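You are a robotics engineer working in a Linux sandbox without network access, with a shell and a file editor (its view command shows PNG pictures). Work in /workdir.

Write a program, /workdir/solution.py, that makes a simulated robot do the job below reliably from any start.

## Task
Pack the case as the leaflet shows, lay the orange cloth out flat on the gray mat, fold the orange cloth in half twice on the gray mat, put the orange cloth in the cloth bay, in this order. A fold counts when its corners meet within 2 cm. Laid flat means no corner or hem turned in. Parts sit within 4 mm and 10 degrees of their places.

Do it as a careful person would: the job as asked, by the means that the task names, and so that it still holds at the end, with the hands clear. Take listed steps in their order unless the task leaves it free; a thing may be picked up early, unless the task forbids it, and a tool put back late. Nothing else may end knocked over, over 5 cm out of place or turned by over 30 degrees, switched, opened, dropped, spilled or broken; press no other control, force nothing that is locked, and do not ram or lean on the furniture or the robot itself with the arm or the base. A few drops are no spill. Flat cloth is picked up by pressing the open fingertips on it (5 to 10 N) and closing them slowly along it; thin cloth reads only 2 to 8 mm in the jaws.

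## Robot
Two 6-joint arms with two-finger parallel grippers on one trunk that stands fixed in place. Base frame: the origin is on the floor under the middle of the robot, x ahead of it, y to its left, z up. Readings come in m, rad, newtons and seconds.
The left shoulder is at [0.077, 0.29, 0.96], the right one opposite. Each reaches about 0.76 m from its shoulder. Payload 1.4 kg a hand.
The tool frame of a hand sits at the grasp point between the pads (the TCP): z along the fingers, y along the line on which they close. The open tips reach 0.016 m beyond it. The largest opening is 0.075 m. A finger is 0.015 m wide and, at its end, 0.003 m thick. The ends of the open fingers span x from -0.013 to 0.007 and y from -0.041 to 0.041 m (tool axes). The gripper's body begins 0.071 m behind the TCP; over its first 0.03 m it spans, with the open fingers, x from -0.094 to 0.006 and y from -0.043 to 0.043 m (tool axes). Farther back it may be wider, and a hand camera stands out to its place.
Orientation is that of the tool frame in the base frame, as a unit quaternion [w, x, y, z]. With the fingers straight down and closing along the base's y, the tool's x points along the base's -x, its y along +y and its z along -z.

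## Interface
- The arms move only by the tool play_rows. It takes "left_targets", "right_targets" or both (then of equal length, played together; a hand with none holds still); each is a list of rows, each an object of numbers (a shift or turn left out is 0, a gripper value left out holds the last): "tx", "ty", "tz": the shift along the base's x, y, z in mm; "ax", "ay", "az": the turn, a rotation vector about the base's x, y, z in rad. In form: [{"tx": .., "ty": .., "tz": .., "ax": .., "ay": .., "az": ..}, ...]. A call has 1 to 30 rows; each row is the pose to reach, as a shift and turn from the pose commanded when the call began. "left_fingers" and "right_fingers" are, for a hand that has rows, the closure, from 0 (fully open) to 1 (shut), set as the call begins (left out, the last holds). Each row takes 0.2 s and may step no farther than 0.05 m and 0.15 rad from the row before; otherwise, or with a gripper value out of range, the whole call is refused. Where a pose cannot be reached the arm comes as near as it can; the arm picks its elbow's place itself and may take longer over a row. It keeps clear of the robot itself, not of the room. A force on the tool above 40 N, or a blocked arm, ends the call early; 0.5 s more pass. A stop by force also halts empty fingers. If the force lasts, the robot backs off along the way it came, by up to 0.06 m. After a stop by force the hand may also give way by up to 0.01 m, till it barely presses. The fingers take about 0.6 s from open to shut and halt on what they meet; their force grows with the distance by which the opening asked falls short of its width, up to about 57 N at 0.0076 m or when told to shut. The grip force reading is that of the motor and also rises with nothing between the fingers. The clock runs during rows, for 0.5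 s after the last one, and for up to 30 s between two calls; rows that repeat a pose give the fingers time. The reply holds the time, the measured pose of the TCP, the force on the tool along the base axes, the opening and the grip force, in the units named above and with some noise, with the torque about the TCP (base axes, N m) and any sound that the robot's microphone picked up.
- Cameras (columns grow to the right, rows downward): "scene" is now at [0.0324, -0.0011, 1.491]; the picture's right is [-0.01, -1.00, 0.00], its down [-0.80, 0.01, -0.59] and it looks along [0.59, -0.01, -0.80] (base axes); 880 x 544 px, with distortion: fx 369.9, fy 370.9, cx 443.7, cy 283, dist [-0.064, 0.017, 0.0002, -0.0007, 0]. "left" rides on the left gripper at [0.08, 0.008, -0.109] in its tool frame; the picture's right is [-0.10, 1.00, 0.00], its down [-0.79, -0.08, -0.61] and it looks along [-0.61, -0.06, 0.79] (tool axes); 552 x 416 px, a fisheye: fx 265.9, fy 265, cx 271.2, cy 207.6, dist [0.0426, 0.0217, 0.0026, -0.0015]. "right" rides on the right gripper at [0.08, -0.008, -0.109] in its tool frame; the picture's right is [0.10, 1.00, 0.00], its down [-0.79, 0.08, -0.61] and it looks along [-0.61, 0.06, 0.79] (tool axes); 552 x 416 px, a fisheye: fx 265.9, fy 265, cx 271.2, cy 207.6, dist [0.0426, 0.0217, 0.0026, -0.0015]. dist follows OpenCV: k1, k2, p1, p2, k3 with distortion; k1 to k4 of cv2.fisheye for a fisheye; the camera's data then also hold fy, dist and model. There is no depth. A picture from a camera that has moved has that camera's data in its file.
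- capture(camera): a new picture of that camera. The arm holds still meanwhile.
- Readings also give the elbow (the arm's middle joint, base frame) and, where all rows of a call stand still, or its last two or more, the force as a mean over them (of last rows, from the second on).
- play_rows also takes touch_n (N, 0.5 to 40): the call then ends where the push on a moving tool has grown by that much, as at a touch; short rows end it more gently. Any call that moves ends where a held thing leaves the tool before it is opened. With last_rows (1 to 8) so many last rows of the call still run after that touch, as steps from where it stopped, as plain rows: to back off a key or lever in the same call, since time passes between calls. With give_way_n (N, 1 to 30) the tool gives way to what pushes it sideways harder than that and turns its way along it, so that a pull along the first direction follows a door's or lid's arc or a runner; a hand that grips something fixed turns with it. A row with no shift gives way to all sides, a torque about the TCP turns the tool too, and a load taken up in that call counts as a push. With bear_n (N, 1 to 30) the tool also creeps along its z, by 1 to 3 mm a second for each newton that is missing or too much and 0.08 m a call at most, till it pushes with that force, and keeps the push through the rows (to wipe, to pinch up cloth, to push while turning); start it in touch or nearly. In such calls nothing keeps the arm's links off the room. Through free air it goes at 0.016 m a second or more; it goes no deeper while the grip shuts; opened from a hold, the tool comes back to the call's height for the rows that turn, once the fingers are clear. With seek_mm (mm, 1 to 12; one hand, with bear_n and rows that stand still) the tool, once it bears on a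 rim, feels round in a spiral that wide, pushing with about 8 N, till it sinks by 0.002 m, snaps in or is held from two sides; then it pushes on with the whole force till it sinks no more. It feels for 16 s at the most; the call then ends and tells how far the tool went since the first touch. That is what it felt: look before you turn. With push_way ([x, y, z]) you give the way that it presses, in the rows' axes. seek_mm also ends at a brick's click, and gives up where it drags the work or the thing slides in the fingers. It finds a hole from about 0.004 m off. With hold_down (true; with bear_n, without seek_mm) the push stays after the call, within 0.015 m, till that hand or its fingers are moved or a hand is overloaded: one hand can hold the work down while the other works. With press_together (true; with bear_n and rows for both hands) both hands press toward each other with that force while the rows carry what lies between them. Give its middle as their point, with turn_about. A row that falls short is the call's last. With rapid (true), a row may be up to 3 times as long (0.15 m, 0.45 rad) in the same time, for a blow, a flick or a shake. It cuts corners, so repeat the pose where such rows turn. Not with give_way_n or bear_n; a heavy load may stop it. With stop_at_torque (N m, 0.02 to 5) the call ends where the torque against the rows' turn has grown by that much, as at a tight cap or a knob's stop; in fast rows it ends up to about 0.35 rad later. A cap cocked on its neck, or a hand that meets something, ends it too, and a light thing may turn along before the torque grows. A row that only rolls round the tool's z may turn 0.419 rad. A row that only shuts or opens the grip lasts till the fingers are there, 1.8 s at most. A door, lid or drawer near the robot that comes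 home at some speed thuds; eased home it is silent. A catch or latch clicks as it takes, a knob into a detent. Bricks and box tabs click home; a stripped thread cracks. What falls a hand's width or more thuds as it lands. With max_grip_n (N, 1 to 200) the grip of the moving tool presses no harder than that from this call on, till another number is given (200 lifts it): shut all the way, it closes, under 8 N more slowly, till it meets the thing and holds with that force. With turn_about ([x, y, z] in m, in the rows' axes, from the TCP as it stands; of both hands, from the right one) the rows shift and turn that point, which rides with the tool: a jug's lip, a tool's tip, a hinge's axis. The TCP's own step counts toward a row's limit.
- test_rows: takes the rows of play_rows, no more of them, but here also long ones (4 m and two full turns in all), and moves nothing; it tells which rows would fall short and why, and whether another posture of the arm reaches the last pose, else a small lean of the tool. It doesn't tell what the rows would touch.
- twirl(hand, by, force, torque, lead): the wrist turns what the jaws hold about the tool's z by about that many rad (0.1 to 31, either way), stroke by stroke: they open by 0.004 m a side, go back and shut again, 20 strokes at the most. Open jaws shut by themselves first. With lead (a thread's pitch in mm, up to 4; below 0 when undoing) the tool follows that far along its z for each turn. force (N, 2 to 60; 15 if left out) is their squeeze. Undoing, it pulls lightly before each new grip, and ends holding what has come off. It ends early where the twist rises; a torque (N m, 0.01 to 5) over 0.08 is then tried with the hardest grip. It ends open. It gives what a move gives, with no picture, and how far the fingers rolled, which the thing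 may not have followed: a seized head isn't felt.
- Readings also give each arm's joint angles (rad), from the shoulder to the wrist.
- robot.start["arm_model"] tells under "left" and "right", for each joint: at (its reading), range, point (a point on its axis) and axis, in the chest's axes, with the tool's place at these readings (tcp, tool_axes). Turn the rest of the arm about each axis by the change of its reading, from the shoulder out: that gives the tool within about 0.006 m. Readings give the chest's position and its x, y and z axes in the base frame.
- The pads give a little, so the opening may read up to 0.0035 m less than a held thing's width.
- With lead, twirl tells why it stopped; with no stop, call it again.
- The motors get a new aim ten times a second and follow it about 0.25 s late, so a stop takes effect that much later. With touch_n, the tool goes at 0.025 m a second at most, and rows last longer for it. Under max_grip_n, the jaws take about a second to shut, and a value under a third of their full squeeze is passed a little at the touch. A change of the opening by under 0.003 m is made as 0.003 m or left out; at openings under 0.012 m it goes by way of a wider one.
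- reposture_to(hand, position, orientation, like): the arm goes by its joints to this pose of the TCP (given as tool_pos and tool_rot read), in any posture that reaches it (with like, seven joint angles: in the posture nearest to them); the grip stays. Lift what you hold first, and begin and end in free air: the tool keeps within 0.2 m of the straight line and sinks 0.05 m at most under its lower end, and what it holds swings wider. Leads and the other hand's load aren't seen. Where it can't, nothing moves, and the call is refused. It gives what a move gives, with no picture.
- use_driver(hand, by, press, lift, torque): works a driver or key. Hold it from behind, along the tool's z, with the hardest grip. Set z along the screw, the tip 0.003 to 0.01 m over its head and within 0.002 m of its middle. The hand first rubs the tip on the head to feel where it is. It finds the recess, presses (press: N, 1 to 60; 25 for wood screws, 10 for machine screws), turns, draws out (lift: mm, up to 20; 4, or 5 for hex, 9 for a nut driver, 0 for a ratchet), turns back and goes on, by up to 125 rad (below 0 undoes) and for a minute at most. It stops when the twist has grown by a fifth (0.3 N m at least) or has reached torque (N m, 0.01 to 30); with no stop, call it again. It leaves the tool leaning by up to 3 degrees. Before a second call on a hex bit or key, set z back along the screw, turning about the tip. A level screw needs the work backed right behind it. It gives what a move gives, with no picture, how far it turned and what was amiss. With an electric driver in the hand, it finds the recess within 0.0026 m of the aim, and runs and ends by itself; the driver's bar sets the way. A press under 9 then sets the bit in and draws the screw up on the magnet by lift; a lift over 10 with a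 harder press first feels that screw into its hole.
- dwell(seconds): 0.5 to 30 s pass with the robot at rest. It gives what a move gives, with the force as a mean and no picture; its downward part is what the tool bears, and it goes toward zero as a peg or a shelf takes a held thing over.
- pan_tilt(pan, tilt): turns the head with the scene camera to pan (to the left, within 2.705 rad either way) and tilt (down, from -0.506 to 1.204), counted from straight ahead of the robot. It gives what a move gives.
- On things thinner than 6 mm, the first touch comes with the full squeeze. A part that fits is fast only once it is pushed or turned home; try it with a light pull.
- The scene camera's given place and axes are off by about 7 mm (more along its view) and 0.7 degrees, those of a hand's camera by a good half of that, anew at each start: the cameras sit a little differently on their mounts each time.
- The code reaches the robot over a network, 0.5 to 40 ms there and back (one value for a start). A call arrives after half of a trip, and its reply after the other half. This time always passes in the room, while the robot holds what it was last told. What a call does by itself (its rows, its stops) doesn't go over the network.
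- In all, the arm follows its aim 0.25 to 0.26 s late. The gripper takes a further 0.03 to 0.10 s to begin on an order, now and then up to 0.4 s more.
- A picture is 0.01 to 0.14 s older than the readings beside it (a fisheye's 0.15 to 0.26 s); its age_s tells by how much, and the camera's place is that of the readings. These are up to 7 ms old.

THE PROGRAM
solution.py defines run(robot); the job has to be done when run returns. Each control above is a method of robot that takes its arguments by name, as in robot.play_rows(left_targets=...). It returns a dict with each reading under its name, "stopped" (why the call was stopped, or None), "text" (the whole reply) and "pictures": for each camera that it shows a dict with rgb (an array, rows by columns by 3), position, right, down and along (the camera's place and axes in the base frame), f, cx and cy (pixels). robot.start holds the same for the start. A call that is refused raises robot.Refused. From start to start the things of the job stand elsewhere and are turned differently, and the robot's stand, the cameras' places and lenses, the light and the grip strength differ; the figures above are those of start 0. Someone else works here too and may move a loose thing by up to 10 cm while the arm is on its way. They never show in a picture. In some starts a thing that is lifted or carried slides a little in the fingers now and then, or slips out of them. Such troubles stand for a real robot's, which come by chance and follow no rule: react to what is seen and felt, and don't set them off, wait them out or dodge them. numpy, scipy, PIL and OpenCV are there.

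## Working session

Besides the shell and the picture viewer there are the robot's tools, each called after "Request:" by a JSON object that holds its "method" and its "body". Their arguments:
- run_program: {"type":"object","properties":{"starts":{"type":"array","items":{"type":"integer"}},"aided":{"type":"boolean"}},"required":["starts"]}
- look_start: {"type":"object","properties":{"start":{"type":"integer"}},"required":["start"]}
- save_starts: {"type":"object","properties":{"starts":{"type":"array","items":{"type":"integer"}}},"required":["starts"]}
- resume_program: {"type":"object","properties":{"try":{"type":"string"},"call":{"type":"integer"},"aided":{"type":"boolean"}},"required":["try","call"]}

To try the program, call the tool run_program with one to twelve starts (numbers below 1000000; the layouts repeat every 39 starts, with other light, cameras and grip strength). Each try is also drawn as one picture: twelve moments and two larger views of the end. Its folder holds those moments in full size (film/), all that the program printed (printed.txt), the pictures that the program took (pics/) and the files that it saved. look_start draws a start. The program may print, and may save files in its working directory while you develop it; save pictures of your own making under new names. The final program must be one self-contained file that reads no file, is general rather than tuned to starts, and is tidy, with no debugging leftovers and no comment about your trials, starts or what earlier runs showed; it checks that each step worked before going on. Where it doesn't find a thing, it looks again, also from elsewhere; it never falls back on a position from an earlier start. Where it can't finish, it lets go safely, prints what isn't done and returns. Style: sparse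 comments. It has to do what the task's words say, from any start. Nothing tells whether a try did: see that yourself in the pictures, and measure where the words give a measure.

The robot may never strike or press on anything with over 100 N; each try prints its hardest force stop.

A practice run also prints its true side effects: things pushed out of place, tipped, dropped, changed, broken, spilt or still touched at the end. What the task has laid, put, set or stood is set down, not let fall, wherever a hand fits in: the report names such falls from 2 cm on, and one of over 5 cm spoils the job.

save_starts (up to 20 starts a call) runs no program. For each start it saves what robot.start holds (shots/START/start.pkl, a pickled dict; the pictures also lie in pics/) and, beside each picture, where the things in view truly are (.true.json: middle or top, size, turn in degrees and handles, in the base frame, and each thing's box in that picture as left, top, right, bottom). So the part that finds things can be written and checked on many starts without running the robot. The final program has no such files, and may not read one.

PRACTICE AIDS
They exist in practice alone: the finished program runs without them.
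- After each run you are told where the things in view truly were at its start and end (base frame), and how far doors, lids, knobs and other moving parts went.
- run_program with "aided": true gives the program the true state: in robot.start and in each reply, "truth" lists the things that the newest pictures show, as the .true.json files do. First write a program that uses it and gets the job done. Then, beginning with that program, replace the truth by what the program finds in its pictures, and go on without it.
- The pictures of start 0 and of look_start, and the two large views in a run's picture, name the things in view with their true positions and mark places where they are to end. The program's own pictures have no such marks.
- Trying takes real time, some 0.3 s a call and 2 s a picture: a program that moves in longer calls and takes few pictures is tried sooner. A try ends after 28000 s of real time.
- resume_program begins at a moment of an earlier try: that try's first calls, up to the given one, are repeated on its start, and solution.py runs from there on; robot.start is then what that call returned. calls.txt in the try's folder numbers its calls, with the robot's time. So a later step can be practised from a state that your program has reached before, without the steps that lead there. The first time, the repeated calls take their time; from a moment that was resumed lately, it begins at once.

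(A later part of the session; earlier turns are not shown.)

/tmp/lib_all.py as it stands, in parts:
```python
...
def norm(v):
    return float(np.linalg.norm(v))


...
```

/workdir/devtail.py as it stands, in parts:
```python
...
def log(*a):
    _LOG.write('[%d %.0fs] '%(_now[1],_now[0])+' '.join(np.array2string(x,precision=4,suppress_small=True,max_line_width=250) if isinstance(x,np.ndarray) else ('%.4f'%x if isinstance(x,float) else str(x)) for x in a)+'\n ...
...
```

Request:
{"method": "run_program", "body": {"starts": [0,1,4,7,8,11,14,19,25,32,33,35], "aided": true}}

```text
start 0: the program ran to its end; ended at 523 s after 300 calls; force stops 1, the hardest at 40 N; side effects: none; picture: runs/051_start0/film.png
truly, at the start (base frame, m): splicing block middle [0.3, -0.381, 0.764], turned 5.0 degrees; leader roll middle [0.418, -0.372, 0.757], turned 75.0 degrees; leader roll middle [0.411, -0.461, 0.753], turned 178.0 degrees; splicing roll middle [0.31, -0.53, 0.748], turned -111.0 degrees; head brush middle [0.58, -0.435, 0.784], turned 35.0 degrees; oil bottle middle [0.572, -0.343, 0.786], turned -160.0 degrees; head cleaner bottle middle [0.491, -0.483, 0.778], turned -9.0 degrees; swab tube middle [0.572, -0.527, 0.779], turned 74.0 degrees; orange cloth middle [0.459, 0.244, 0.753], its own corners [[0.447, 0.353, 0.746], [0.47, 0.293, 0.741], [0.539, 0.15, 0.746], [0.383, 0.254, 0.741]], 29% lying open; gray mat top [0.445, 0.14, 0.74], turned -90.0 degrees; cloth bay top [0.508, -0.182, 0.753], turned -90.0 degrees; case board middle [0.445, -0.26, 0.744], turned -90.0 degrees; tape care case middle [0.445, -0.182, 0.774], turned -90.0 degrees
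truly, at the end (base frame, m): splicing block middle [0.3, -0.381, 0.764], turned 5.0 degrees; leader roll middle [0.418, -0.372, 0.757], turned 75.0 degrees; leader roll middle [0.411, -0.461, 0.753], turned 178.0 degrees; splicing roll middle [0.31, -0.53, 0.748], turned -111.0 degrees; head brush middle [0.58, -0.435, 0.784], turned 35.0 degrees; oil bottle middle [0.572, -0.343, 0.786], turned -160.0 degrees; head cleaner bottle middle [0.491, -0.483, 0.778], turned -9.0 degrees; swab tube middle [0.572, -0.527, 0.779], turned 74.0 degrees; orange cloth middle [0.399, 0.169, 0.744], its own corners [[0.341, 0.232, 0.741], [0.324, 0.2, 0.747], [0.321, 0.229, 0.741], [0.334, 0.232, 0.742]], 27% lying open; gray mat top [0.445, 0.14, 0.74], turned -90.0 degrees; cloth bay top [0.508, -0.182, 0.753], turned -90.0 degrees; tape care case middle [0.445, -0.182, 0.774], turned -90.0 degrees; case board middle [0.445, -0.26, 0.744], turned -90.0 degrees; case leaflet middle [0.751, -0.054, 0.873], turned -88.0 degrees

start 1: the program ran to its end; ended at 530 s after 311 calls; force stops 0; side effects: none; picture: runs/051_start1/film.png
truly, at the start (base frame, m): splicing block middle [0.281, -0.46, 0.764], turned 0.0 degrees; leader roll middle [0.391, -0.452, 0.757], turned -102.0 degrees; leader roll middle [0.277, -0.382, 0.757], turned -90.0 degrees; splicing roll middle [0.264, -0.542, 0.748], turned 60.0 degrees; head brush middle [0.487, -0.444, 0.784], turned 154.0 degrees; oil bottle middle [0.412, -0.58, 0.777], turned 1.0 degrees; head cleaner bottle middle [0.544, -0.425, 0.787], turned 130.0 degrees; swab tube middle [0.45, -0.544, 0.755], turned 178.0 degrees; orange cloth middle [0.388, 0.194, 0.758], its own corners [[0.372, 0.286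, 0.741], [0.399, 0.211, 0.741], [0.457, 0.119, 0.741], [0.3, 0.17, 0.741]], 27% lying open; gray mat top [0.395, 0.09, 0.74], turned -90.0 degrees; cloth bay top [0.458, -0.232, 0.753], turned -90.0 degrees; case board middle [0.395, -0.31, 0.744], turned -90.0 degrees; tape care case middle [0.395, -0.232, 0.774], turned -90.0 degrees
truly, at the end (base frame, m): splicing block middle [0.281, -0.46, 0.764], turned 0.0 degrees; leader roll middle [0.391, -0.452, 0.757], turned -102.0 degrees; leader roll middle [0.277, -0.382, 0.757], turned -90.0 degrees; splicing roll middle [0.264, -0.542, 0.748], turned 60.0 degrees; head brush middle [0.487, -0.444, 0.784], turned 154.0 degrees; oil bottle middle [0.412, -0.58, 0.777], turned 1.0 degrees; head cleaner bottle middle [0.544, -0.425, 0.787], turned 130.0 degrees; swab tube middle [0.45, -0.544, 0.755], turned 178.0 degrees; orange cloth middle [0.298, 0.127, 0.743], its own corners [[0.256, 0.21, 0.744], [0.241, 0.185, 0.744], [0.258, 0.209, 0.749], [0.259, 0.209, 0.744]], 28% lying open; gray mat top [0.395, 0.09, 0.74], turned -90.0 degrees; cloth bay top [0.458, -0.232, 0.753], turned -90.0 degrees; tape care case middle [0.395, -0.232, 0.774], turned -90.0 degrees; case board middle [0.395, -0.31, 0.744], turned -90.0 degrees; case leaflet middle [0.686, -0.066, 0.873], turned -93.0 degrees

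start 4: the program ran to its end; ended at 628 s after 370 calls; force stops 1, the hardest at 40 N; side effects: none; picture: runs/051_start4/film.png
truly, at the start (base frame, m): splicing block middle [0.289, -0.515, 0.761], turned -138.0 degrees; leader roll middle [0.519, -0.376, 0.757], turned -172.0 degrees; leader roll middle [0.383, -0.537, 0.748], turned 70.0 degrees; splicing roll middle [0.512, -0.541, 0.748], turned -126.0 degrees; head brush middle [0.44, -0.449, 0.784], turned -168.0 degrees; oil bottle middle [0.449, -0.583, 0.777], turned -101.0 degrees; head cleaner bottle middle [0.427, -0.373, 0.787], turned -105.0 degrees; swab tube middle [0.365, -0.408, 0.788], turned 50.0 degrees; orange cloth middle [0.349, 0.141, 0.754], its own corners [[0.34, 0.259, 0.741], [0.364, 0.176, 0.741], [0.417, 0.072, 0.741], [0.421, 0.143, 0.741]], 25% lying open; gray mat top [0.395, 0.09, 0.74], turned -90.0 degrees; cloth bay top [0.458, -0.232, 0.753], turned -90.0 degrees; case board middle [0.395, -0.31, 0.744], turned -90.0 degrees; tape care case middle [0.395, -0.232, 0.774], turned -90.0 degrees
truly, at the end (base frame, m): splicing block middle [0.289, -0.515, 0.761], turned -138.0 degrees; leader roll middle [0.519, -0.376, 0.757], turned -172.0 degrees; leader roll middle [0.383, -0.537, 0.748], turned 70.0 degrees; splicing roll middle [0.512, -0.541, 0.748], turned -126.0 degrees; head brush middle [0.44, -0.449, 0.784], turned -168.0 degrees; oil bottle middle [0.449, -0.583, 0.777], turned -101.0 degrees; head cleaner bottle middle [0.427, -0.373, 0.787], turned -105.0 degrees; swab tube middle [0.365, -0.408, 0.788], turned 50.0 degrees; orange cloth middle [0.321, 0.047, 0.744], its own corners [[0.279, 0.138, 0.744], [0.288, 0.135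, 0.742], [0.264, 0.098, 0.743], [0.297, 0.131, 0.752]], 28% lying open; gray mat top [0.395, 0.09, 0.74], turned -90.0 degrees; cloth bay top [0.458, -0.232, 0.753], turned -90.0 degrees; tape care case middle [0.395, -0.232, 0.774], turned -90.0 degrees; case board middle [0.395, -0.31, 0.744], turned -90.0 degrees; case leaflet middle [0.729, 0.008, 0.873], turned -73.0 degrees
Trying again: the cloth was not pinched

start 7: the program ran to its end; ended at 509 s after 301 calls; force stops 0; side effects: none; picture: runs/051_start7/film.png
truly, at the start (base frame, m): splicing block middle [0.474, -0.631, 0.755], turned 26.0 degrees; leader roll middle [0.389, -0.611, 0.748], turned 139.0 degrees; leader roll middle [0.383, -0.499, 0.757], turned -84.0 degrees; splicing roll middle [0.292, -0.558, 0.753], turned -172.0 degrees; head brush middle [0.461, -0.47, 0.784], turned 12.0 degrees; oil bottle middle [0.252, -0.619, 0.777], turned -132.0 degrees; head cleaner bottle middle [0.519, -0.488, 0.787], turned -111.0 degrees; swab tube middle [0.355, -0.419, 0.788], turned 50.0 degrees; orange cloth middle [0.414, 0.115, 0.757], its own corners [[0.416, 0.23, 0.741], [0.421, 0.134, 0.741], [0.478, 0.009, 0.741], [0.332, 0.11, 0.741]], 27% lying open; gray mat top [0.395, 0.04, 0.74], turned -90.0 degrees; cloth bay top [0.458, -0.282, 0.753], turned -90.0 degrees; case board middle [0.395, -0.36, 0.744], turned -90.0 degrees; tape care case middle [0.395, -0.282, 0.774], turned -90.0 degrees
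truly, at the end (base frame, m): splicing block middle [0.474, -0.631, 0.755], turned 26.0 degrees; leader roll middle [0.389, -0.611, 0.748], turned 139.0 degrees; leader roll middle [0.383, -0.499, 0.757], turned -84.0 degrees; splicing roll middle [0.292, -0.558, 0.753], turned -172.0 degrees; head brush middle [0.461, -0.47, 0.784], turned 12.0 degrees; oil bottle middle [0.252, -0.619, 0.777], turned -132.0 degrees; head cleaner bottle middle [0.519, -0.488, 0.787], turned -111.0 degrees; swab tube middle [0.355, -0.419, 0.788], turned 50.0 degrees; orange cloth middle [0.327, 0.017, 0.744], its own corners [[0.27, 0.087, 0.741], [0.264, 0.071, 0.742], [0.269, 0.09, 0.744], [0.275, 0.088, 0.743]], 26% lying open; gray mat top [0.395, 0.04, 0.74], turned -90.0 degrees; cloth bay top [0.458, -0.282, 0.753], turned -90.0 degrees; tape care case middle [0.395, -0.282, 0.774], turned -90.0 degrees; case board middle [0.395, -0.36, 0.744], turned -90.0 degrees; case leaflet middle [0.683, -0.161, 0.873], turned -87.0 degrees

start 8: the program ran to its end; ended at 410 s after 219 calls; force stops 0; side effects: none; picture: runs/051_start8/film.png
truly, at the start (base frame, m): splicing block middle [0.353, -0.403, 0.763], turned -85.0 degrees; leader roll middle [0.307, -0.282, 0.757], turned -90.0 degrees; leader roll middle [0.209, -0.29, 0.757], turned -173.0 degrees; splicing roll middle [0.416, -0.377, 0.757], turned -11.0 degrees; head brush middle [0.304, -0.408, 0.775], turned 63.0 degrees; oil bottle middle [0.299, -0.477, 0.777], turned -165.0 degrees; head cleaner bottle middle [0.487, -0.463, 0.778], turned 113.0 degrees; swab tube middle [0.404, -0.467, 0.779], turned -71.0 degrees; orange cloth middle [0.301, 0.241, 0.758], its own corners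 [[0.289, 0.354, 0.742], [0.305, 0.265, 0.741], [0.369, 0.173, 0.741], [0.227, 0.194, 0.741]], 23% lying open; gray mat top [0.345, 0.19, 0.74], turned -90.0 degrees; cloth bay top [0.408, -0.132, 0.753], turned -90.0 degrees; case board middle [0.345, -0.21, 0.744], turned -90.0 degrees; tape care case middle [0.345, -0.132, 0.774], turned -90.0 degrees; case leaflet middle [0.667, -0.024, 0.873], turned -80.0 degrees; blue t-shirt middle [0.635, -0.396, 0.775], its own corners (two of the hem, then the upper outer ends) [[0.63, -0.477, 0.742], [0.612, -0.401, 0.741], [0.733, -0.38, 0.741], [0.562, -0.457, 0.743]], the middle of its top edge [0.688, -0.304, 0.742], 17% lying open
truly, at the end (base frame, m): splicing block middle [0.353, -0.403, 0.763], turned -85.0 degrees; leader roll middle [0.307, -0.282, 0.757], turned -90.0 degrees; leader roll middle [0.209, -0.29, 0.757], turned -173.0 degrees; splicing roll middle [0.416, -0.377, 0.757], turned -11.0 degrees; head brush middle [0.304, -0.408, 0.775], turned 63.0 degrees; oil bottle middle [0.299, -0.477, 0.777], turned -165.0 degrees; head cleaner bottle middle [0.487, -0.463, 0.778], turned 113.0 degrees; swab tube middle [0.404, -0.467, 0.779], turned -71.0 degrees; orange cloth middle [0.383, 0.154, 0.742], its own corners [[0.264, 0.289, 0.741], [0.262, 0.041, 0.746], [0.505, 0.014, 0.742], [0.516, 0.276, 0.741]], 93% lying open; gray mat top [0.345, 0.19, 0.74], turned -90.0 degrees; cloth bay top [0.408, -0.132, 0.753], turned -90.0 degrees; tape care case middle [0.345, -0.132, 0.774], turned -90.0 degrees; case board middle [0.345, -0.21, 0.744], turned -90.0 degrees; case leaflet middle [0.667, -0.024, 0.873], turned -80.0 degrees
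Trying again: the cloth was not pinched

start 11: the program ran to its end; ended at 412 s after 242 calls; force stops 0; side effects: none; picture: runs/051_start11/film.png
truly, at the start (base frame, m): splicing block middle [0.434, -0.67, 0.755], turned 62.0 degrees; leader roll middle [0.207, -0.484, 0.757], turned 75.0 degrees; leader roll middle [0.252, -0.6, 0.756], turned 1.0 degrees; splicing roll middle [0.301, -0.478, 0.757], turned 39.0 degrees; head brush middle [0.297, -0.68, 0.775], turned 38.0 degrees; oil bottle middle [0.369, -0.494, 0.786], turned 21.0 degrees; head cleaner bottle middle [0.481, -0.498, 0.787], turned -90.0 degrees; swab tube middle [0.492, -0.585, 0.788], turned 2.0 degrees; orange cloth middle [0.332, 0.11, 0.757], its own corners [[0.339, 0.215, 0.741], [0.339, 0.137, 0.74], [0.395, -0.011, 0.741], [0.249, 0.132, 0.741]], 31% lying open; gray mat top [0.345, -0.01, 0.74], turned -90.0 degrees; cloth bay top [0.408, -0.332, 0.753], turned -90.0 degrees; case board middle [0.345, -0.41, 0.744], turned -90.0 degrees; tape care case middle [0.345, -0.332, 0.774], turned -90.0 degrees; case leaflet middle [0.664, -0.058, 0.873], turned -84.0 degrees
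truly, at the end (base frame, m): splicing block middle [0.434, -0.67, 0.755], turned 62.0 degrees; leader roll middle [0.207, -0.484, 0.757], turned 75.0 degrees; leader roll middle [0.252, -0.6, 0.756], turned 1.0 degrees; splicing roll middle [0.301, -0.478, 0.757], turned 39.0 degrees; head brush middle [0.297, -0.68, 0.775], turned 38.0 degrees; oil bottle middle [0.369, -0.494, 0.786], turned 21.0 degrees; head cleaner bottle middle [0.481, -0.498, 0.787], turned -90.0 degrees; swab tube middle [0.492, -0.585, 0.788], turned 2.0 degrees; orange cloth middle [0.334, 0.032, 0.743], its own corners [[0.459, -0.104, 0.741], [0.216, -0.084, 0.741], [0.208, 0.171, 0.741], [0.461, 0.117, 0.741]], 87% lying open; gray mat top [0.345, -0.01, 0.74], turned -90.0 degrees; cloth bay top [0.408, -0.332, 0.753], turned -90.0 degrees; tape care case middle [0.345, -0.332, 0.774], turned -90.0 degrees; case board middle [0.345, -0.41, 0.744], turned -90.0 degrees; case leaflet middle [0.664, -0.058, 0.873], turned -84.0 degrees

start 14: the program ran to its end; ended at 505 s after 301 calls; force stops 1, the hardest at 40 N; side effects: none; picture: runs/051_start14/film.png
truly, at the start (base frame, m): splicing block middle [0.511, -0.567, 0.755], turned -23.0 degrees; leader roll middle [0.322, -0.386, 0.757], turned -176.0 degrees; leader roll middle [0.249, -0.382, 0.757], turned -94.0 degrees; splicing roll middle [0.512, -0.372, 0.757], turned 104.0 degrees; head brush middle [0.424, -0.572, 0.775], turned -146.0 degrees; oil bottle middle [0.441, -0.395, 0.786], turned 39.0 degrees; head cleaner bottle middle [0.339, -0.573, 0.778], turned -35.0 degrees; swab tube middle [0.379, -0.535, 0.755], turned 23.0 degrees; orange cloth middle [0.332, 0.104, 0.757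], its own corners [[0.341, 0.222, 0.743], [0.343, 0.125, 0.741], [0.399, 0.035, 0.741], [0.235, 0.097, 0.74]], 28% lying open; gray mat top [0.395, 0.09, 0.74], turned -90.0 degrees; cloth bay top [0.458, -0.232, 0.753], turned -90.0 degrees; case board middle [0.395, -0.31, 0.744], turned -90.0 degrees; tape care case middle [0.395, -0.232, 0.774], turned -90.0 degrees
truly, at the end (base frame, m): splicing block middle [0.511, -0.567, 0.755], turned -23.0 degrees; leader roll middle [0.322, -0.386, 0.757], turned -176.0 degrees; leader roll middle [0.249, -0.382, 0.757], turned -94.0 degrees; splicing roll middle [0.512, -0.372, 0.757], turned 104.0 degrees; head brush middle [0.424, -0.572, 0.775], turned -146.0 degrees; oil bottle middle [0.441, -0.395, 0.786], turned 39.0 degrees; head cleaner bottle middle [0.339, -0.573, 0.778], turned -35.0 degrees; swab tube middle [0.379, -0.535, 0.755], turned 23.0 degrees; orange cloth middle [0.316, 0.117, 0.744], its own corners [[0.258, 0.192, 0.743], [0.247, 0.146, 0.741], [0.255, 0.189, 0.744], [0.262, 0.191, 0.744]], 28% lying open; gray mat top [0.395, 0.09, 0.74], turned -90.0 degrees; cloth bay top [0.458, -0.232, 0.753], turned -90.0 degrees; tape care case middle [0.395, -0.232, 0.774], turned -90.0 degrees; case board middle [0.395, -0.31, 0.744], turned -90.0 degrees; case leaflet middle [0.684, -0.158, 0.873], turned -88.0 degrees

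start 19: the program ran to its end; ended at 401 s after 229 calls; force stops 0; side effects: none; picture: runs/051_start19/film.png
truly, at the start (base frame, m): splicing block middle [0.546, -0.522, 0.755], turned 172.0 degrees; leader roll middle [0.312, -0.448, 0.756], turned 87.0 degrees; leader roll middle [0.297, -0.342, 0.757], turned -153.0 degrees; splicing roll middle [0.529, -0.344, 0.757], turned -16.0 degrees; head brush middle [0.518, -0.414, 0.784], turned 116.0 degrees; oil bottle middle [0.413, -0.331, 0.786], turned -119.0 degrees; head cleaner bottle middle [0.595, -0.348, 0.787], turned 126.0 degrees; swab tube middle [0.435, -0.509, 0.779], turned -155.0 degrees; orange cloth middle [0.396, 0.195, 0.754], its own corners [[0.374, 0.287, 0.741], [0.415, 0.22, 0.741], [0.476, 0.126, 0.741], [0.303, 0.143, 0.741]], 29% lying open; gray mat top [0.445, 0.14, 0.74], turned -90.0 degrees; cloth bay top [0.508, -0.182, 0.753], turned -90.0 degrees; case board middle [0.445, -0.26, 0.744], turned -90.0 degrees; tape care case middle [0.445, -0.182, 0.774], turned -90.0 degrees
truly, at the end (base frame, m): splicing block middle [0.546, -0.522, 0.755], turned 172.0 degrees; leader roll middle [0.312, -0.448, 0.756], turned 87.0 degrees; leader roll middle [0.297, -0.342, 0.757], turned -153.0 degrees; splicing roll middle [0.529, -0.344, 0.757], turned -16.0 degrees; head brush middle [0.518, -0.414, 0.784], turned 116.0 degrees; oil bottle middle [0.413, -0.331, 0.786], turned -119.0 degrees; head cleaner bottle middle [0.595, -0.348, 0.787], turned 126.0 degrees; swab tube middle [0.435, -0.509, 0.779], turned -155.0 degrees; orange cloth middle [0.424, 0.098, 0.742], its own corners [[0.558, 0.222, 0.742], [0.547, -0.037, 0.752], [0.289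, -0.026, 0.741], [0.297, 0.234, 0.741]], 96% lying open; gray mat top [0.445, 0.14, 0.74], turned -90.0 degrees; cloth bay top [0.508, -0.182, 0.753], turned -90.0 degrees; tape care case middle [0.445, -0.182, 0.774], turned -90.0 degrees; case board middle [0.445, -0.26, 0.744], turned -90.0 degrees

start 25: the program ran to its end; ended at 415 s after 219 calls; force stops 0; side effects: none; picture: runs/051_start25/film.png
truly, at the start (base frame, m): splicing block middle [0.272, -0.514, 0.761], turned -84.0 degrees; leader roll middle [0.357, -0.382, 0.757], turned -90.0 degrees; leader roll middle [0.277, -0.382, 0.757], turned -90.0 degrees; splicing roll middle [0.529, -0.564, 0.748], turned 121.0 degrees; head brush middle [0.449, -0.543, 0.775], turned -135.0 degrees; oil bottle middle [0.253, -0.44, 0.786], turned -144.0 degrees; head cleaner bottle middle [0.441, -0.448, 0.787], turned 106.0 degrees; swab tube middle [0.535, -0.444, 0.788], turned -155.0 degrees; orange cloth middle [0.438, 0.186, 0.755], its own corners [[0.419, 0.274, 0.741], [0.448, 0.202, 0.741], [0.51, 0.105, 0.741], [0.345, 0.15, 0.741]], 27% lying open; gray mat top [0.395, 0.09, 0.74], turned -90.0 degrees; cloth bay top [0.458, -0.232, 0.753], turned -90.0 degrees; tape care case middle [0.395, -0.232, 0.774], turned -90.0 degrees; case board middle [0.395, -0.31, 0.744], turned -90.0 degrees; case leaflet middle [0.709, -0.094, 0.873], turned -101.0 degrees
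truly, at the end (base frame, m): splicing block middle [0.274, -0.515, 0.761], turned -88.0 degrees; leader roll middle [0.366, -0.389, 0.757], turned -93.0 degrees; leader roll middle [0.286, -0.39, 0.757], turned -94.0 degrees; splicing roll middle [0.529, -0.564, 0.748], turned 121.0 degrees; head brush middle [0.449, -0.543, 0.775], turned -135.0 degrees; oil bottle middle [0.259, -0.441, 0.786], turned -147.0 degrees; head cleaner bottle middle [0.446, -0.457, 0.787], turned 103.0 degrees; swab tube middle [0.54, -0.457, 0.788], turned -159.0 degrees; orange cloth middle [0.376, 0.037, 0.742], its own corners [[0.484, 0.19, 0.741], [0.52, -0.074, 0.741], [0.264, -0.109, 0.741], [0.236, 0.142, 0.742]], 94% lying open; gray mat top [0.395, 0.09, 0.74], turned -90.0 degrees; cloth bay top [0.485, -0.261, 0.753], turned -89.0 degrees; tape care case middle [0.421, -0.261, 0.774], turned -89.0 degrees; case board middle [0.407, -0.318, 0.744], turned -93.0 degrees; case leaflet middle [0.71, -0.094, 0.873], turned -101.0 degrees
Trying again: the cloth was not pinched

start 32: the program ran to its end; ended at 538 s after 316 calls; force stops 0; side effects: none; picture: runs/051_start32/film.png
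truly, at the start (base frame, m): splicing block middle [0.494, -0.504, 0.764], turned 176.0 degrees; leader roll middle [0.37, -0.475, 0.757], turned 43.0 degrees; leader roll middle [0.19, -0.491, 0.757], turned 1.0 degrees; splicing roll middle [0.448, -0.565, 0.748], turned 6.0 degrees; head brush middle [0.271, -0.521, 0.784], turned -119.0 degrees; oil bottle middle [0.382, -0.541, 0.786], turned 77.0 degrees; head cleaner bottle middle [0.438, -0.629, 0.778], turned -44.0 degrees; swab tube middle [0.216, -0.6, 0.755], turned -180.0 degrees; orange cloth middle [0.386, 0.095, 0.754], its own corners [[0.378, 0.21, 0.743], [0.392, 0.123, 0.741], [0.432, 0.015, 0.742], [0.478, 0.106, 0.742]], 30% lying open; gray mat top [0.345, 0.04, 0.74], turned -90.0 degrees; cloth bay top [0.408, -0.282, 0.753], turned -90.0 degrees; case board middle [0.345, -0.36, 0.744], turned -90.0 degrees; tape care case middle [0.345, -0.282, 0.774], turned -90.0 degrees
truly, at the end (base frame, m): splicing block middle [0.494, -0.504, 0.764], turned 176.0 degrees; leader roll middle [0.37, -0.475, 0.757], turned 43.0 degrees; leader roll middle [0.19, -0.491, 0.757], turned 1.0 degrees; splicing roll middle [0.448, -0.565, 0.748], turned 6.0 degrees; head brush middle [0.271, -0.521, 0.784], turned -119.0 degrees; oil bottle middle [0.382, -0.541, 0.786], turned 77.0 degrees; head cleaner bottle middle [0.438, -0.629, 0.778], turned -44.0 degrees; swab tube middle [0.216, -0.6, 0.755], turned -180.0 degrees; orange cloth middle [0.246, 0.063, 0.743], its own corners [[0.192, 0.136, 0.743], [0.192, 0.134, 0.744], [0.188, 0.132, 0.745], [0.192, 0.132, 0.741]], 26% lying open; gray mat top [0.345, 0.04, 0.74], turned -90.0 degrees; cloth bay top [0.408, -0.282, 0.753], turned -90.0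 degrees; tape care case middle [0.345, -0.282, 0.774], turned -90.0 degrees; case board middle [0.345, -0.36, 0.744], turned -90.0 degrees; case leaflet middle [0.654, -0.203, 0.873], turned -89.0 degrees

start 33: the program ran to its end; ended at 510 s after 291 calls; force stops 0; side effects: none; picture: runs/051_start33/film.png
truly, at the start (base frame, m): splicing block middle [0.289, -0.465, 0.751], turned -8.0 degrees; leader roll middle [0.307, -0.332, 0.757], turned -90.0 degrees; leader roll middle [0.227, -0.332, 0.757], turned -90.0 degrees; splicing roll middle [0.277, -0.525, 0.748], turned 130.0 degrees; head brush middle [0.337, -0.501, 0.775], turned -47.0 degrees; oil bottle middle [0.334, -0.406, 0.786], turned 78.0 degrees; head cleaner bottle middle [0.459, -0.37, 0.787], turned 124.0 degrees; swab tube middle [0.478, -0.501, 0.779], turned -132.0 degrees; orange cloth middle [0.319, 0.226, 0.754], its own corners [[0.321, 0.34, 0.741], [0.332, 0.266, 0.741], [0.402, 0.136, 0.741], [0.24, 0.218, 0.741]], 30% lying open; gray mat top [0.345, 0.14, 0.74], turned -90.0 degrees; cloth bay top [0.408, -0.182, 0.753], turned -90.0 degrees; case board middle [0.345, -0.26, 0.744], turned -90.0 degrees; tape care case middle [0.345, -0.182, 0.774], turned -90.0 degrees; case leaflet middle [0.664, 0.015, 0.873], turned -89.0 degrees; blue t-shirt middle [0.635, -0.446, 0.775], its own corners (two of the hem, then the upper outer ends) [[0.63, -0.527, 0.742], [0.612, -0.451, 0.741], [0.733, -0.43, 0.741], [0.562, -0.507, 0.743]], the middle of its top edge [0.688, -0.354, 0.742], 17% lying open
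truly, at the end (base frame, m): splicing block middle [0.289, -0.465, 0.751], turned -8.0 degrees; leader roll middle [0.307, -0.332, 0.757], turned -90.0 degrees; leader roll middle [0.227, -0.332, 0.757], turned -90.0 degrees; splicing roll middle [0.277, -0.525, 0.748], turned 130.0 degrees; head brush middle [0.337, -0.501, 0.775], turned -47.0 degrees; oil bottle middle [0.334, -0.406, 0.786], turned 78.0 degrees; head cleaner bottle middle [0.459, -0.37, 0.787], turned 124.0 degrees; swab tube middle [0.478, -0.501, 0.779], turned -132.0 degrees; orange cloth middle [0.284, 0.221, 0.743], its own corners [[0.227, 0.293, 0.741], [0.233, 0.288, 0.745], [0.231, 0.297, 0.744], [0.237, 0.296, 0.742]], 26% lying open; gray mat top [0.345, 0.14, 0.74], turned -90.0 degrees; cloth bay top [0.408, -0.182, 0.753], turned -90.0 degrees; tape care case middle [0.345, -0.182, 0.774], turned -90.0 degrees; case board middle [0.345, -0.26, 0.744], turned -90.0 degrees; case leaflet middle [0.664, 0.015, 0.873], turned -89.0 degrees

start 35: the program ran to its end; ended at 630 s after 372 calls; force stops 0; side effects: none; picture: runs/051_start35/film.png
truly, at the start (base frame, m): splicing block middle [0.459, -0.424, 0.764], turned -54.0 degrees; leader roll middle [0.365, -0.576, 0.748], turned -30.0 degrees; leader roll middle [0.291, -0.551, 0.748], turned 4.0 degrees; splicing roll middle [0.246, -0.44, 0.757], turned -20.0 degrees; head brush middle [0.412, -0.542, 0.75], turned 1.0 degrees; oil bottle middle [0.516, -0.422, 0.786], turned 9.0 degrees; head cleaner bottle middle [0.372, -0.403, 0.787], turned -74.0 degrees; swab tube middle [0.535, -0.558, 0.779], turned -32.0 degrees; orange cloth middle [0.346, 0.196, 0.755], its own corners [[0.345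, 0.312, 0.743], [0.368, 0.236, 0.741], [0.418, 0.099, 0.743], [0.278, 0.21, 0.741]], 28% lying open; gray mat top [0.395, 0.09, 0.74], turned -90.0 degrees; cloth bay top [0.458, -0.232, 0.753], turned -90.0 degrees; case board middle [0.395, -0.31, 0.744], turned -90.0 degrees; tape care case middle [0.395, -0.232, 0.774], turned -90.0 degrees
truly, at the end (base frame, m): splicing block middle [0.459, -0.424, 0.764], turned -54.0 degrees; leader roll middle [0.365, -0.576, 0.748], turned -30.0 degrees; leader roll middle [0.291, -0.551, 0.748], turned 4.0 degrees; splicing roll middle [0.246, -0.44, 0.757], turned -20.0 degrees; head brush middle [0.412, -0.542, 0.75], turned 1.0 degrees; oil bottle middle [0.516, -0.422, 0.786], turned 9.0 degrees; head cleaner bottle middle [0.372, -0.403, 0.787], turned -74.0 degrees; swab tube middle [0.535, -0.558, 0.779], turned -32.0 degrees; orange cloth middle [0.318, 0.118, 0.744], its own corners [[0.246, 0.16, 0.747], [0.267, 0.186, 0.757], [0.258, 0.186, 0.746], [0.253, 0.186, 0.741]], 27% lying open; gray mat top [0.395, 0.09, 0.74], turned -90.0 degrees; cloth bay top [0.458, -0.232, 0.753], turned -90.0 degrees; tape care case middle [0.395, -0.232, 0.774], turned -90.0 degrees; case board middle [0.395, -0.31, 0.744], turned -90.0 degrees; case leaflet middle [0.732, -0.103, 0.873], turned -95.0 degrees
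```

```bash
cd /workdir && cat > tr.py <<'E'
import sys,re,glob,ast,numpy as np,collections
R=collections.defaultdict(list)
for run in sys.argv[1:]:
  for d in sorted(glob.glob('runs/%s*'%run)):
    cur=None
    for l in open(d+'/log.txt'):
        m=re.match(r'\[(\d+) \d+s\] (.*?) ?TRUE open (\S+) top (\S+) corners (.*)',l)
        if m:
            c=np.array(ast.literal_eval(m[5])); note=m[2].strip(); last=c
            if cur is not None:
                rel=c[o]-c[o[0]]
                if note=='before': cur['b']=rel; cur['p0']=c[o[0]]
                elif note in('shut','pulled','after'): r=rel-cur['b']; cur[note]=r
                if note=='pulled': cur['mv']=np.linalg.norm((c[o[0]]-cur['p0'])[:2])
        elif 'checkpoint flat' in l:
            k=np.argsort(last[:,0]); near=k[:2][np.argsort(last[k[:2],1])]; far=k[2:][np.argsort(last[k[2:],1])]; o=[far[1],near[1],near[0],far[0]]
        elif 'TRIAL' in l:
            w=l.split(); cur=dict(n=w[3],g=w[4],i=w[5],d=d[5:],tips=[]); R[w[3]].append(cur)
        elif cur is not None and 'tips' in l: cur['tips'].append(re.sub(r' +',' ',l.split('tips')[1].strip())[:-7])
        elif cur is not None and (m:=re.search(r'shut right (\S+) (\S+)',l)): cur['w']='w%.1f/%d'%(float(m[1])*1000,float(m[2]))
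for n in sorted(R):
    print('==',n)
    for c in R[n]:
        f=lambda k:'RT %d,%d RB %d,%d'%(*c[k][2,:2],*c[k][3,:2]) if k in c else '-'
        print(c['d'][4:].ljust(8),c['i'],c['g'][3:5],c.get('w'),'| s',f('shut'),'| p',f('pulled'),'| a',f('after'),'mv %d'%c.get('mv',0),c['tips'][-2] if len(c['tips'])>1 else '')
E
python3 tr.py 051; python3 f1b.py 051; python3 rel.py 051 | sed 's/| top[^|]*//g; s/| hel[^|]*//g; s/| arr[^|]*//g; s/| lat[^|]*//g; s/| way[^|]*//g' | cut -c1-200
```

```text
== A
start0   0 66 w1.9/56 | s RT -1,-2 RB 0,-1 | p RT -2,-4 RB -2,-8 | a RT -1,-3 RB -3,-7 mv 61 [ 0.9 12.4] [-0.7 3.7]
start1   5 45 w1.4/57 | s RT 0,0 RB -1,-2 | p RT 0,0 RB -1,-1 | a RT 1,0 RB -2,-1 mv 48 [-2.1 9.8] [-1.4 3. ]
start14  0 66 w7.3/23 | s RT -1,-3 RB 1,-5 | p RT 1,-4 RB 4,-6 | a RT 2,-4 RB 5,-6 mv 56 [ 1.5 13.1] [1. 5.3]
start32  3 66 w2.0/56 | s RT 0,1 RB 2,3 | p RT -1,1 RB 1,2 | a RT 0,1 RB 1,1 mv 48 [ 2.7 14.4] [2.2 6.7]
start33  2 45 w1.9/50 | s RT -1,-1 RB -3,-1 | p RT -1,0 RB -3,0 | a RT -1,-1 RB -3,-1 mv 51 [-1.9 10. ] [-1.1 3.5]
start35  1 90 w1.8/51 | s RT -1,1 RB 0,0 | p RT 3,0 RB 5,-5 | a RT 3,1 RB 4,-4 mv 51 [ 1.7 13.2] [1.8 5.7]
start4   4 90 w2.3/13 | s RT 1,0 RB 3,-2 | p RT 0,-6 RB 2,-7 | a RT 1,-7 RB 0,-8 mv 54 [ 4.2 16.2] [-3.3 1.4]
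start7   3 66 w2.2/56 | s RT 1,0 RB 0,1 | p RT 0,0 RB 0,0 | a RT 1,0 RB 1,0 mv 57 [ 1.8 13.7] [-0.5 4.1]
== B
start0   1 90 w2.1/57 | s RT -1,-2 RB -1,-3 | p RT 1,-6 RB 2,-10 | a RT 3,-4 RB 2,-9 mv 70 [ 8.5 11.3] [1.6 2.3]
start1   0 66 w2.6/16 | s RT -1,-1 RB -1,-2 | p RT -1,-7 RB -1,-8 | a RT -1,-8 RB -3,-11 mv 63 [-0.9 10.4] [-0.7 2.6]
start14  1 90 w2.0/58 | s RT -2,0 RB -3,-1 | p RT -1,1 RB -3,-1 | a RT -1,1 RB -4,-2 mv 66 [-1.8 8.7] [-0.1 3. ]
start32  4 90 w2.0/56 | s RT -1,0 RB -2,1 | p RT -1,-1 RB -2,0 | a RT 0,-2 RB -1,-1 mv 64 [-1.3 11.1] [0.7 4.5]
start33  3 66 w1.9/50 | s RT 0,0 RB -1,0 | p RT 0,-1 RB -1,0 | a RT 0,-1 RB -1,-1 mv 63 [-4.5 7.5] [-2. 1.3]
start35  2 45 w1.8/51 | s RT 0,0 RB 0,-1 | p RT 0,0 RB -3,-3 | a RT -1,0 RB -5,-3 mv 58 [-1. 10.7] [0.7 4.2]
start4   5 45 w1.6/55 | s RT 1,2 RB -1,-1 | p RT 1,2 RB -4,4 | a RT 1,2 RB -6,0 mv 62 [-2.8 9.6] [-3.4 0.2]
start7   4 90 w2.1/57 | s RT 0,0 RB -1,-1 | p RT 0,-1 RB 1,-3 | a RT 0,1 RB 0,0 mv 61 [-1.2 10.6] [-1.5 1.9]
== C
start0   2 45 w2.1/57 | s RT 1,1 RB -2,-5 | p RT 0,-2 RB -7,-14 | a RT 0,-1 RB -10,-17 mv 42 [11.6 23.7] [-0.1 3.2]
start1   1 90 w4.3/7 | s RT 0,-1 RB 1,-2 | p RT 1,0 RB 3,-1 | a RT 0,1 RB -1,0 mv 52 [ 6.1 18.2] [-0. 3.]
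start14  2 45 w7.0/27 | s RT -1,-1 RB -2,-4 | p RT -1,-5 RB -1,-9 | a RT -1,-5 RB -5,-11 mv 63 [26.2 37.6] [0.4 4.4]
start32  5 45 w2.0/57 | s RT -1,1 RB -2,2 | p RT -2,1 RB -3,0 | a RT -1,0 RB -2,0 mv 22 [-2.2 9.6] [0.1 3. ]
start33  4 90 w2.4/49 | s RT 0,1 RB 0,-2 | p RT 2,0 RB 4,-4 | a RT 3,0 RB 5,-4 mv 46 [ 2.2 14.5] [-1.1 2. ]
start35  3 66 w1.8/51 | s RT -1,1 RB 0,0 | p RT -1,0 RB 0,-2 | a RT -1,0 RB -2,-2 mv 41 [ 1.2 13.5] [1.5 4.3]
start4   0 66 w3.5/6 | s RT -1,-2 RB -3,-7 | p RT 0,-7 RB -8,-21 | a RT 0,-7 RB -10,-22 mv 28 [ 1.5 13.2] [0.6 3.4]
start7   5 45 w2.2/57 | s RT 0,-1 RB -2,-4 | p RT 0,1 RB 0,-1 | a RT 0,1 RB 0,-1 mv 46 [ 3.6 15.8] [-1. 2.2]
== D
start0   3 66 w2.2/57 | s RT -1,0 RB -1,-1 | p RT 0,0 RB 1,-2 | a RT 1,1 RB -2,-1 mv 57 [14.1 24.5] [0.5 2.5]
start1   2 45 w1.7/57 | s RT 0,-1 RB 1,-3 | p RT 1,-1 RB -3,-11 | a RT 0,-1 RB -6,-10 mv 42 [ 2. 14.4] [-1.2 1.4]
start14  3 66 w1.5/57 | s RT 0,-1 RB -1,-2 | p RT 1,-1 RB 2,-7 | a RT 1,-1 RB -1,-6 mv 52 [ 1.2 13.4] [-0.2 2.3]
start32  0 66 w4.1/8 | s RT -6,2 RB -1,3 | p RT -7,-3 RB -1,0 | a RT -7,-3 RB -1,-1 mv 57 [ 4.7 16.6] [1.3 3.9]
start33  5 45 None | s - | p - | a RT 0,0 RB 0,0 mv 0 
start35  4 90 w1.8/51 | s RT 1,0 RB 2,-1 | p RT 1,0 RB 2,0 | a RT 1,1 RB 2,1 mv 55 [ 2.3 14.7] [0.9 3.5]
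start4   1 90 w1.6/19 | s RT 1,0 RB 0,2 | p RT 10,-4 RB 6,-7 | a RT 11,-4 RB 6,-7 mv 48 [10.1 20.7] [-1.2 1.4]
start7   0 66 w2.1/57 | s RT -1,1 RB 4,2 | p RT -1,-6 RB 4,-6 | a RT 0,-7 RB 1,-8 mv 50 [-0.4 11.4] [-0.8 1.6]
== E
start0   4 90 w2.1/56 | s RT 0,0 RB -1,0 | p RT 0,-3 RB 5,-3 | a RT 0,-2 RB 4,-1 mv 65 [10.4 20.5] [1.5 3.9]
start1   3 66 w1.7/57 | s RT -1,0 RB -1,0 | p RT 1,-1 RB 1,-1 | a RT 1,0 RB -1,-1 mv 49 [ 1.6 14. ] [0.1 4. ]
start14  4 90 w2.0/58 | s RT -1,-1 RB -2,0 | p RT 2,-1 RB 4,0 | a RT 2,0 RB 3,0 mv 68 [-0.8 11. ] [-0.5 1.9]
start32  1 90 w2.0/56 | s RT 0,2 RB 0,4 | p RT 1,-1 RB 2,1 | a RT 2,-1 RB 2,1 mv 53 [ 3.1 15. ] [1.4 5.5]
start33  0 66 w3.0/10 | s RT -3,0 RB -1,10 | p RT -3,-4 RB -1,6 | a RT -2,-4 RB -1,6 mv 55 [ 6.1 16.1] [0.7 3.8]
start35  5 45 w1.8/51 | s RT -1,1 RB 0,3 | p RT -1,0 RB -1,-1 | a RT 0,0 RB -2,0 mv 50 [ 4.9 16.8] [1.3 5.2]
start4   2 45 w1.6/55 | s RT 0,0 RB -1,0 | p RT -3,-6 RB -15,-16 | a RT -3,-5 RB -16,-16 mv 37 [23.2 34.5] [-1.2 3.3]
start7   1 90 w2.2/57 | s RT 0,1 RB 0,1 | p RT -1,0 RB -1,1 | a RT 0,0 RB 0,1 mv 62 [ 3.5 15.4] [-0.6 3.5]
== F
start0   5 45 w0.0/43 | s RT 1,1 RB -1,2 | p - | a RT 0,-1 RB -1,0 mv 0 [18. 27.2] [2.6 9.5]
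start1   4 90 w1.7/57 | s RT 0,-1 RB -2,-2 | p RT 4,-2 RB 0,-1 | a RT 3,-2 RB 0,-1 mv 52 [ 6.8 17.7] [-1. 4.5]
start14  5 45 w2.0/4 | s RT 0,0 RB -2,-8 | p RT 0,0 RB -12,-28 | a RT 0,0 RB -13,-26 mv 45 [ 1.7 12. ] [-0.3 4.6]
start32  2 45 w2.0/56 | s RT -1,-1 RB -2,0 | p RT -1,-1 RB -1,0 | a RT -1,-2 RB -2,-1 mv 59 [ 1.7 12.5] [3. 8.4]
start33  1 90 w1.9/49 | s RT -2,1 RB -3,1 | p RT -2,0 RB -3,0 | a RT -1,0 RB -2,0 mv 62 [-3.2 8.4] [-1.4 3.7]
start35  0 66 w1.0/51 | s RT 0,0 RB -2,0 | p RT 2,-1 RB -2,-9 | a RT 2,-2 RB -7,-15 mv 67 [ 3.4 14.4] [0.3 5.8]
start4   3 66 w1.6/55 | s RT 1,1 RB 1,3 | p RT 2,0 RB 0,-3 | a RT 2,0 RB -4,-2 mv 56 [ 3.8 15.6] [-0.5 3.8]
start7   2 45 w2.9/7 | s RT 0,0 RB -1,-1 | p RT -1,-1 RB -2,-3 | a RT -1,-1 RB -3,-4 mv 59 [ 0.4 10.2] [-0.3 4.3]
051_start0   late B 0,0 0,0 T-B 60,2 63,2 | end B -12,-1 -16,-1 | T-B -4,1 2,0 | spans 263 262 {[-17,-1],[-6,-5]} {[1,1],[1,-1]}
051_start1   late B -5,1 3,0 T-B 61,-2 57,-5 | end B -25,0 -13,2 | T-B 8,-3 1,-4 | spans 261 260 {[-14,7],[-12,4]} {[-4,2],[3,0]}
051_start14  late B -17,4 13,2 T-B 77,-3 54,-6 | end B -39,4 -5,0 | T-B 16,-3 2,-1 | spans 263 265 {[15,29],[-9,26]} {[-16,4],[14,2]}
051_start32  late B 1,0 -2,0 T-B 58,2 64,-1 | end B -15,-4 -23,2 | T-B 2,2 8,2 | spans 257 257 {[-10,-8],[-12,-11]} {[1,1],[0,-1]}
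051_start33  late B -5,2 9,0 T-B 71,2 51,-1 | end B -31,1 -9,1 | T-B 15,1 2,-2 | spans 263 260 {[5,17],[-4,18]} {[-4,3],[10,-0]}
051_start35  late B 2,0 -3,-1 T-B 62,1 66,-2 | end B -16,0 -27,0 | T-B 9,-2 14,2 | spans 260 264 {[-10,-5],[-7,-12]} {[2,1],[-1,-3]}
051_start4   late B 0,0 1,0 T-B 49,2 64,-1 | end B -18,1 -14,0 | T-B -3,2 0,1 | spans 262 261 {[13,8],[-2,6]} {[1,0],[2,-1]}
051_start7   late B -2,1 2,0 T-B 61,-3 66,-6 | end B -22,1 -13,1 | T-B 10,-2 5,-4 | spans 264 262 {[-13,3],[-8,0]} {[-2,1],[2,0]}
051_start0  {2.9@11} | - -6,1,1 -21,7,1 -6,3,10 [22] L142 137 122 129 | bef -6,1,1 -21,7,1 -6,3,10 [22] | shu -6,1,1 -22,5,0 -6,2,9 [22] | pul -7,1,1 -23,3,0 -8,-5,9 [23] | - -7,1,1 -22,4,0 -9,-4,10 [
051_start1  {2.9@8} | - 3,-1,1 -3,9,5 -1,-3,4 [12] L136 135 129 137 | bef 3,-1,1 -3,9,5 -1,-3,4 [12] | shu 4,-1,1 -4,8,3 -2,-5,2 [13] | pul 3,-1,0 -4,2,4 -2,-11,2 [13] | - 3,-1,0 -4,1,4 -4,-14,2 [15] 
051_start14  {3.5@16} | - 6,0,0 -5,7,0 4,4,4 [13] L132 136 130 128 | bef 6,0,0 -5,7,0 4,4,4 [13] | shu 6,0,1 -6,4,1 5,-1,5 [12] | pul 6,0,1 -4,3,0 8,-2,4 [13] | - 6,1,1 -3,3,1 9,-2,4 [13] L129 126 137
051_start32  {2.7@26} | - -1,5,1 8,8,2 -1,0,23 [24] L139 138 120 131 | bef -1,5,1 8,8,2 -1,0,23 [24] | shu -2,5,1 2,10,2 -2,3,19 [19] | pul -1,5,2 1,5,4 -2,0,17 [17] | - -1,4,2 1,5,4 -2,-1,17 [17] L13
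051_start33  {2.7@10} | - 11,4,1 6,11,5 9,-7,28 [30] L135 136 122 137 | bef 11,4,1 6,11,5 9,-7,28 [30] | shu 10,5,1 3,11,3 8,3,18 [19] | pul 9,4,1 3,7,3 8,-1,18 [19] | - 10,3,1 4,7,3 8,-1,17 [18] L135
051_start35  {3.2@11} | - 6,0,4 9,1,18 3,-4,21 [21] L137 134 133 131 | bef 6,0,4 9,1,18 3,-4,21 [21] | shu 5,0,4 9,1,18 1,-4,19 [20] | pul 5,0,5 11,0,19 1,-13,15 [21] | - 5,0,5 11,-1,19 -4,-19,12 [24]
051_start4  {4.7@15} | - -6,4,4 -3,17,7 7,17,11 [21] L142 130 132 136 | bef -6,4,4 -3,17,7 7,17,11 [21] | shu -7,4,1 -4,15,4 4,10,9 [16] | pul -6,4,2 -3,10,7 -1,-4,7 [14] | - -7,5,2 -3,10,8 -3,-5,7 [1
051_start7  {2.7@12} | - 6,-2,2 0,9,7 -3,-4,5 [13] L135 135 129 136 | bef 6,-2,2 0,9,7 -3,-4,5 [13] | shu 5,-1,2 -1,10,3 1,-2,3 [12] | pul 5,-1,2 -1,3,3 1,-10,3 [13] | - 5,-2,2 0,2,3 -2,-12,2 [14] L13
```

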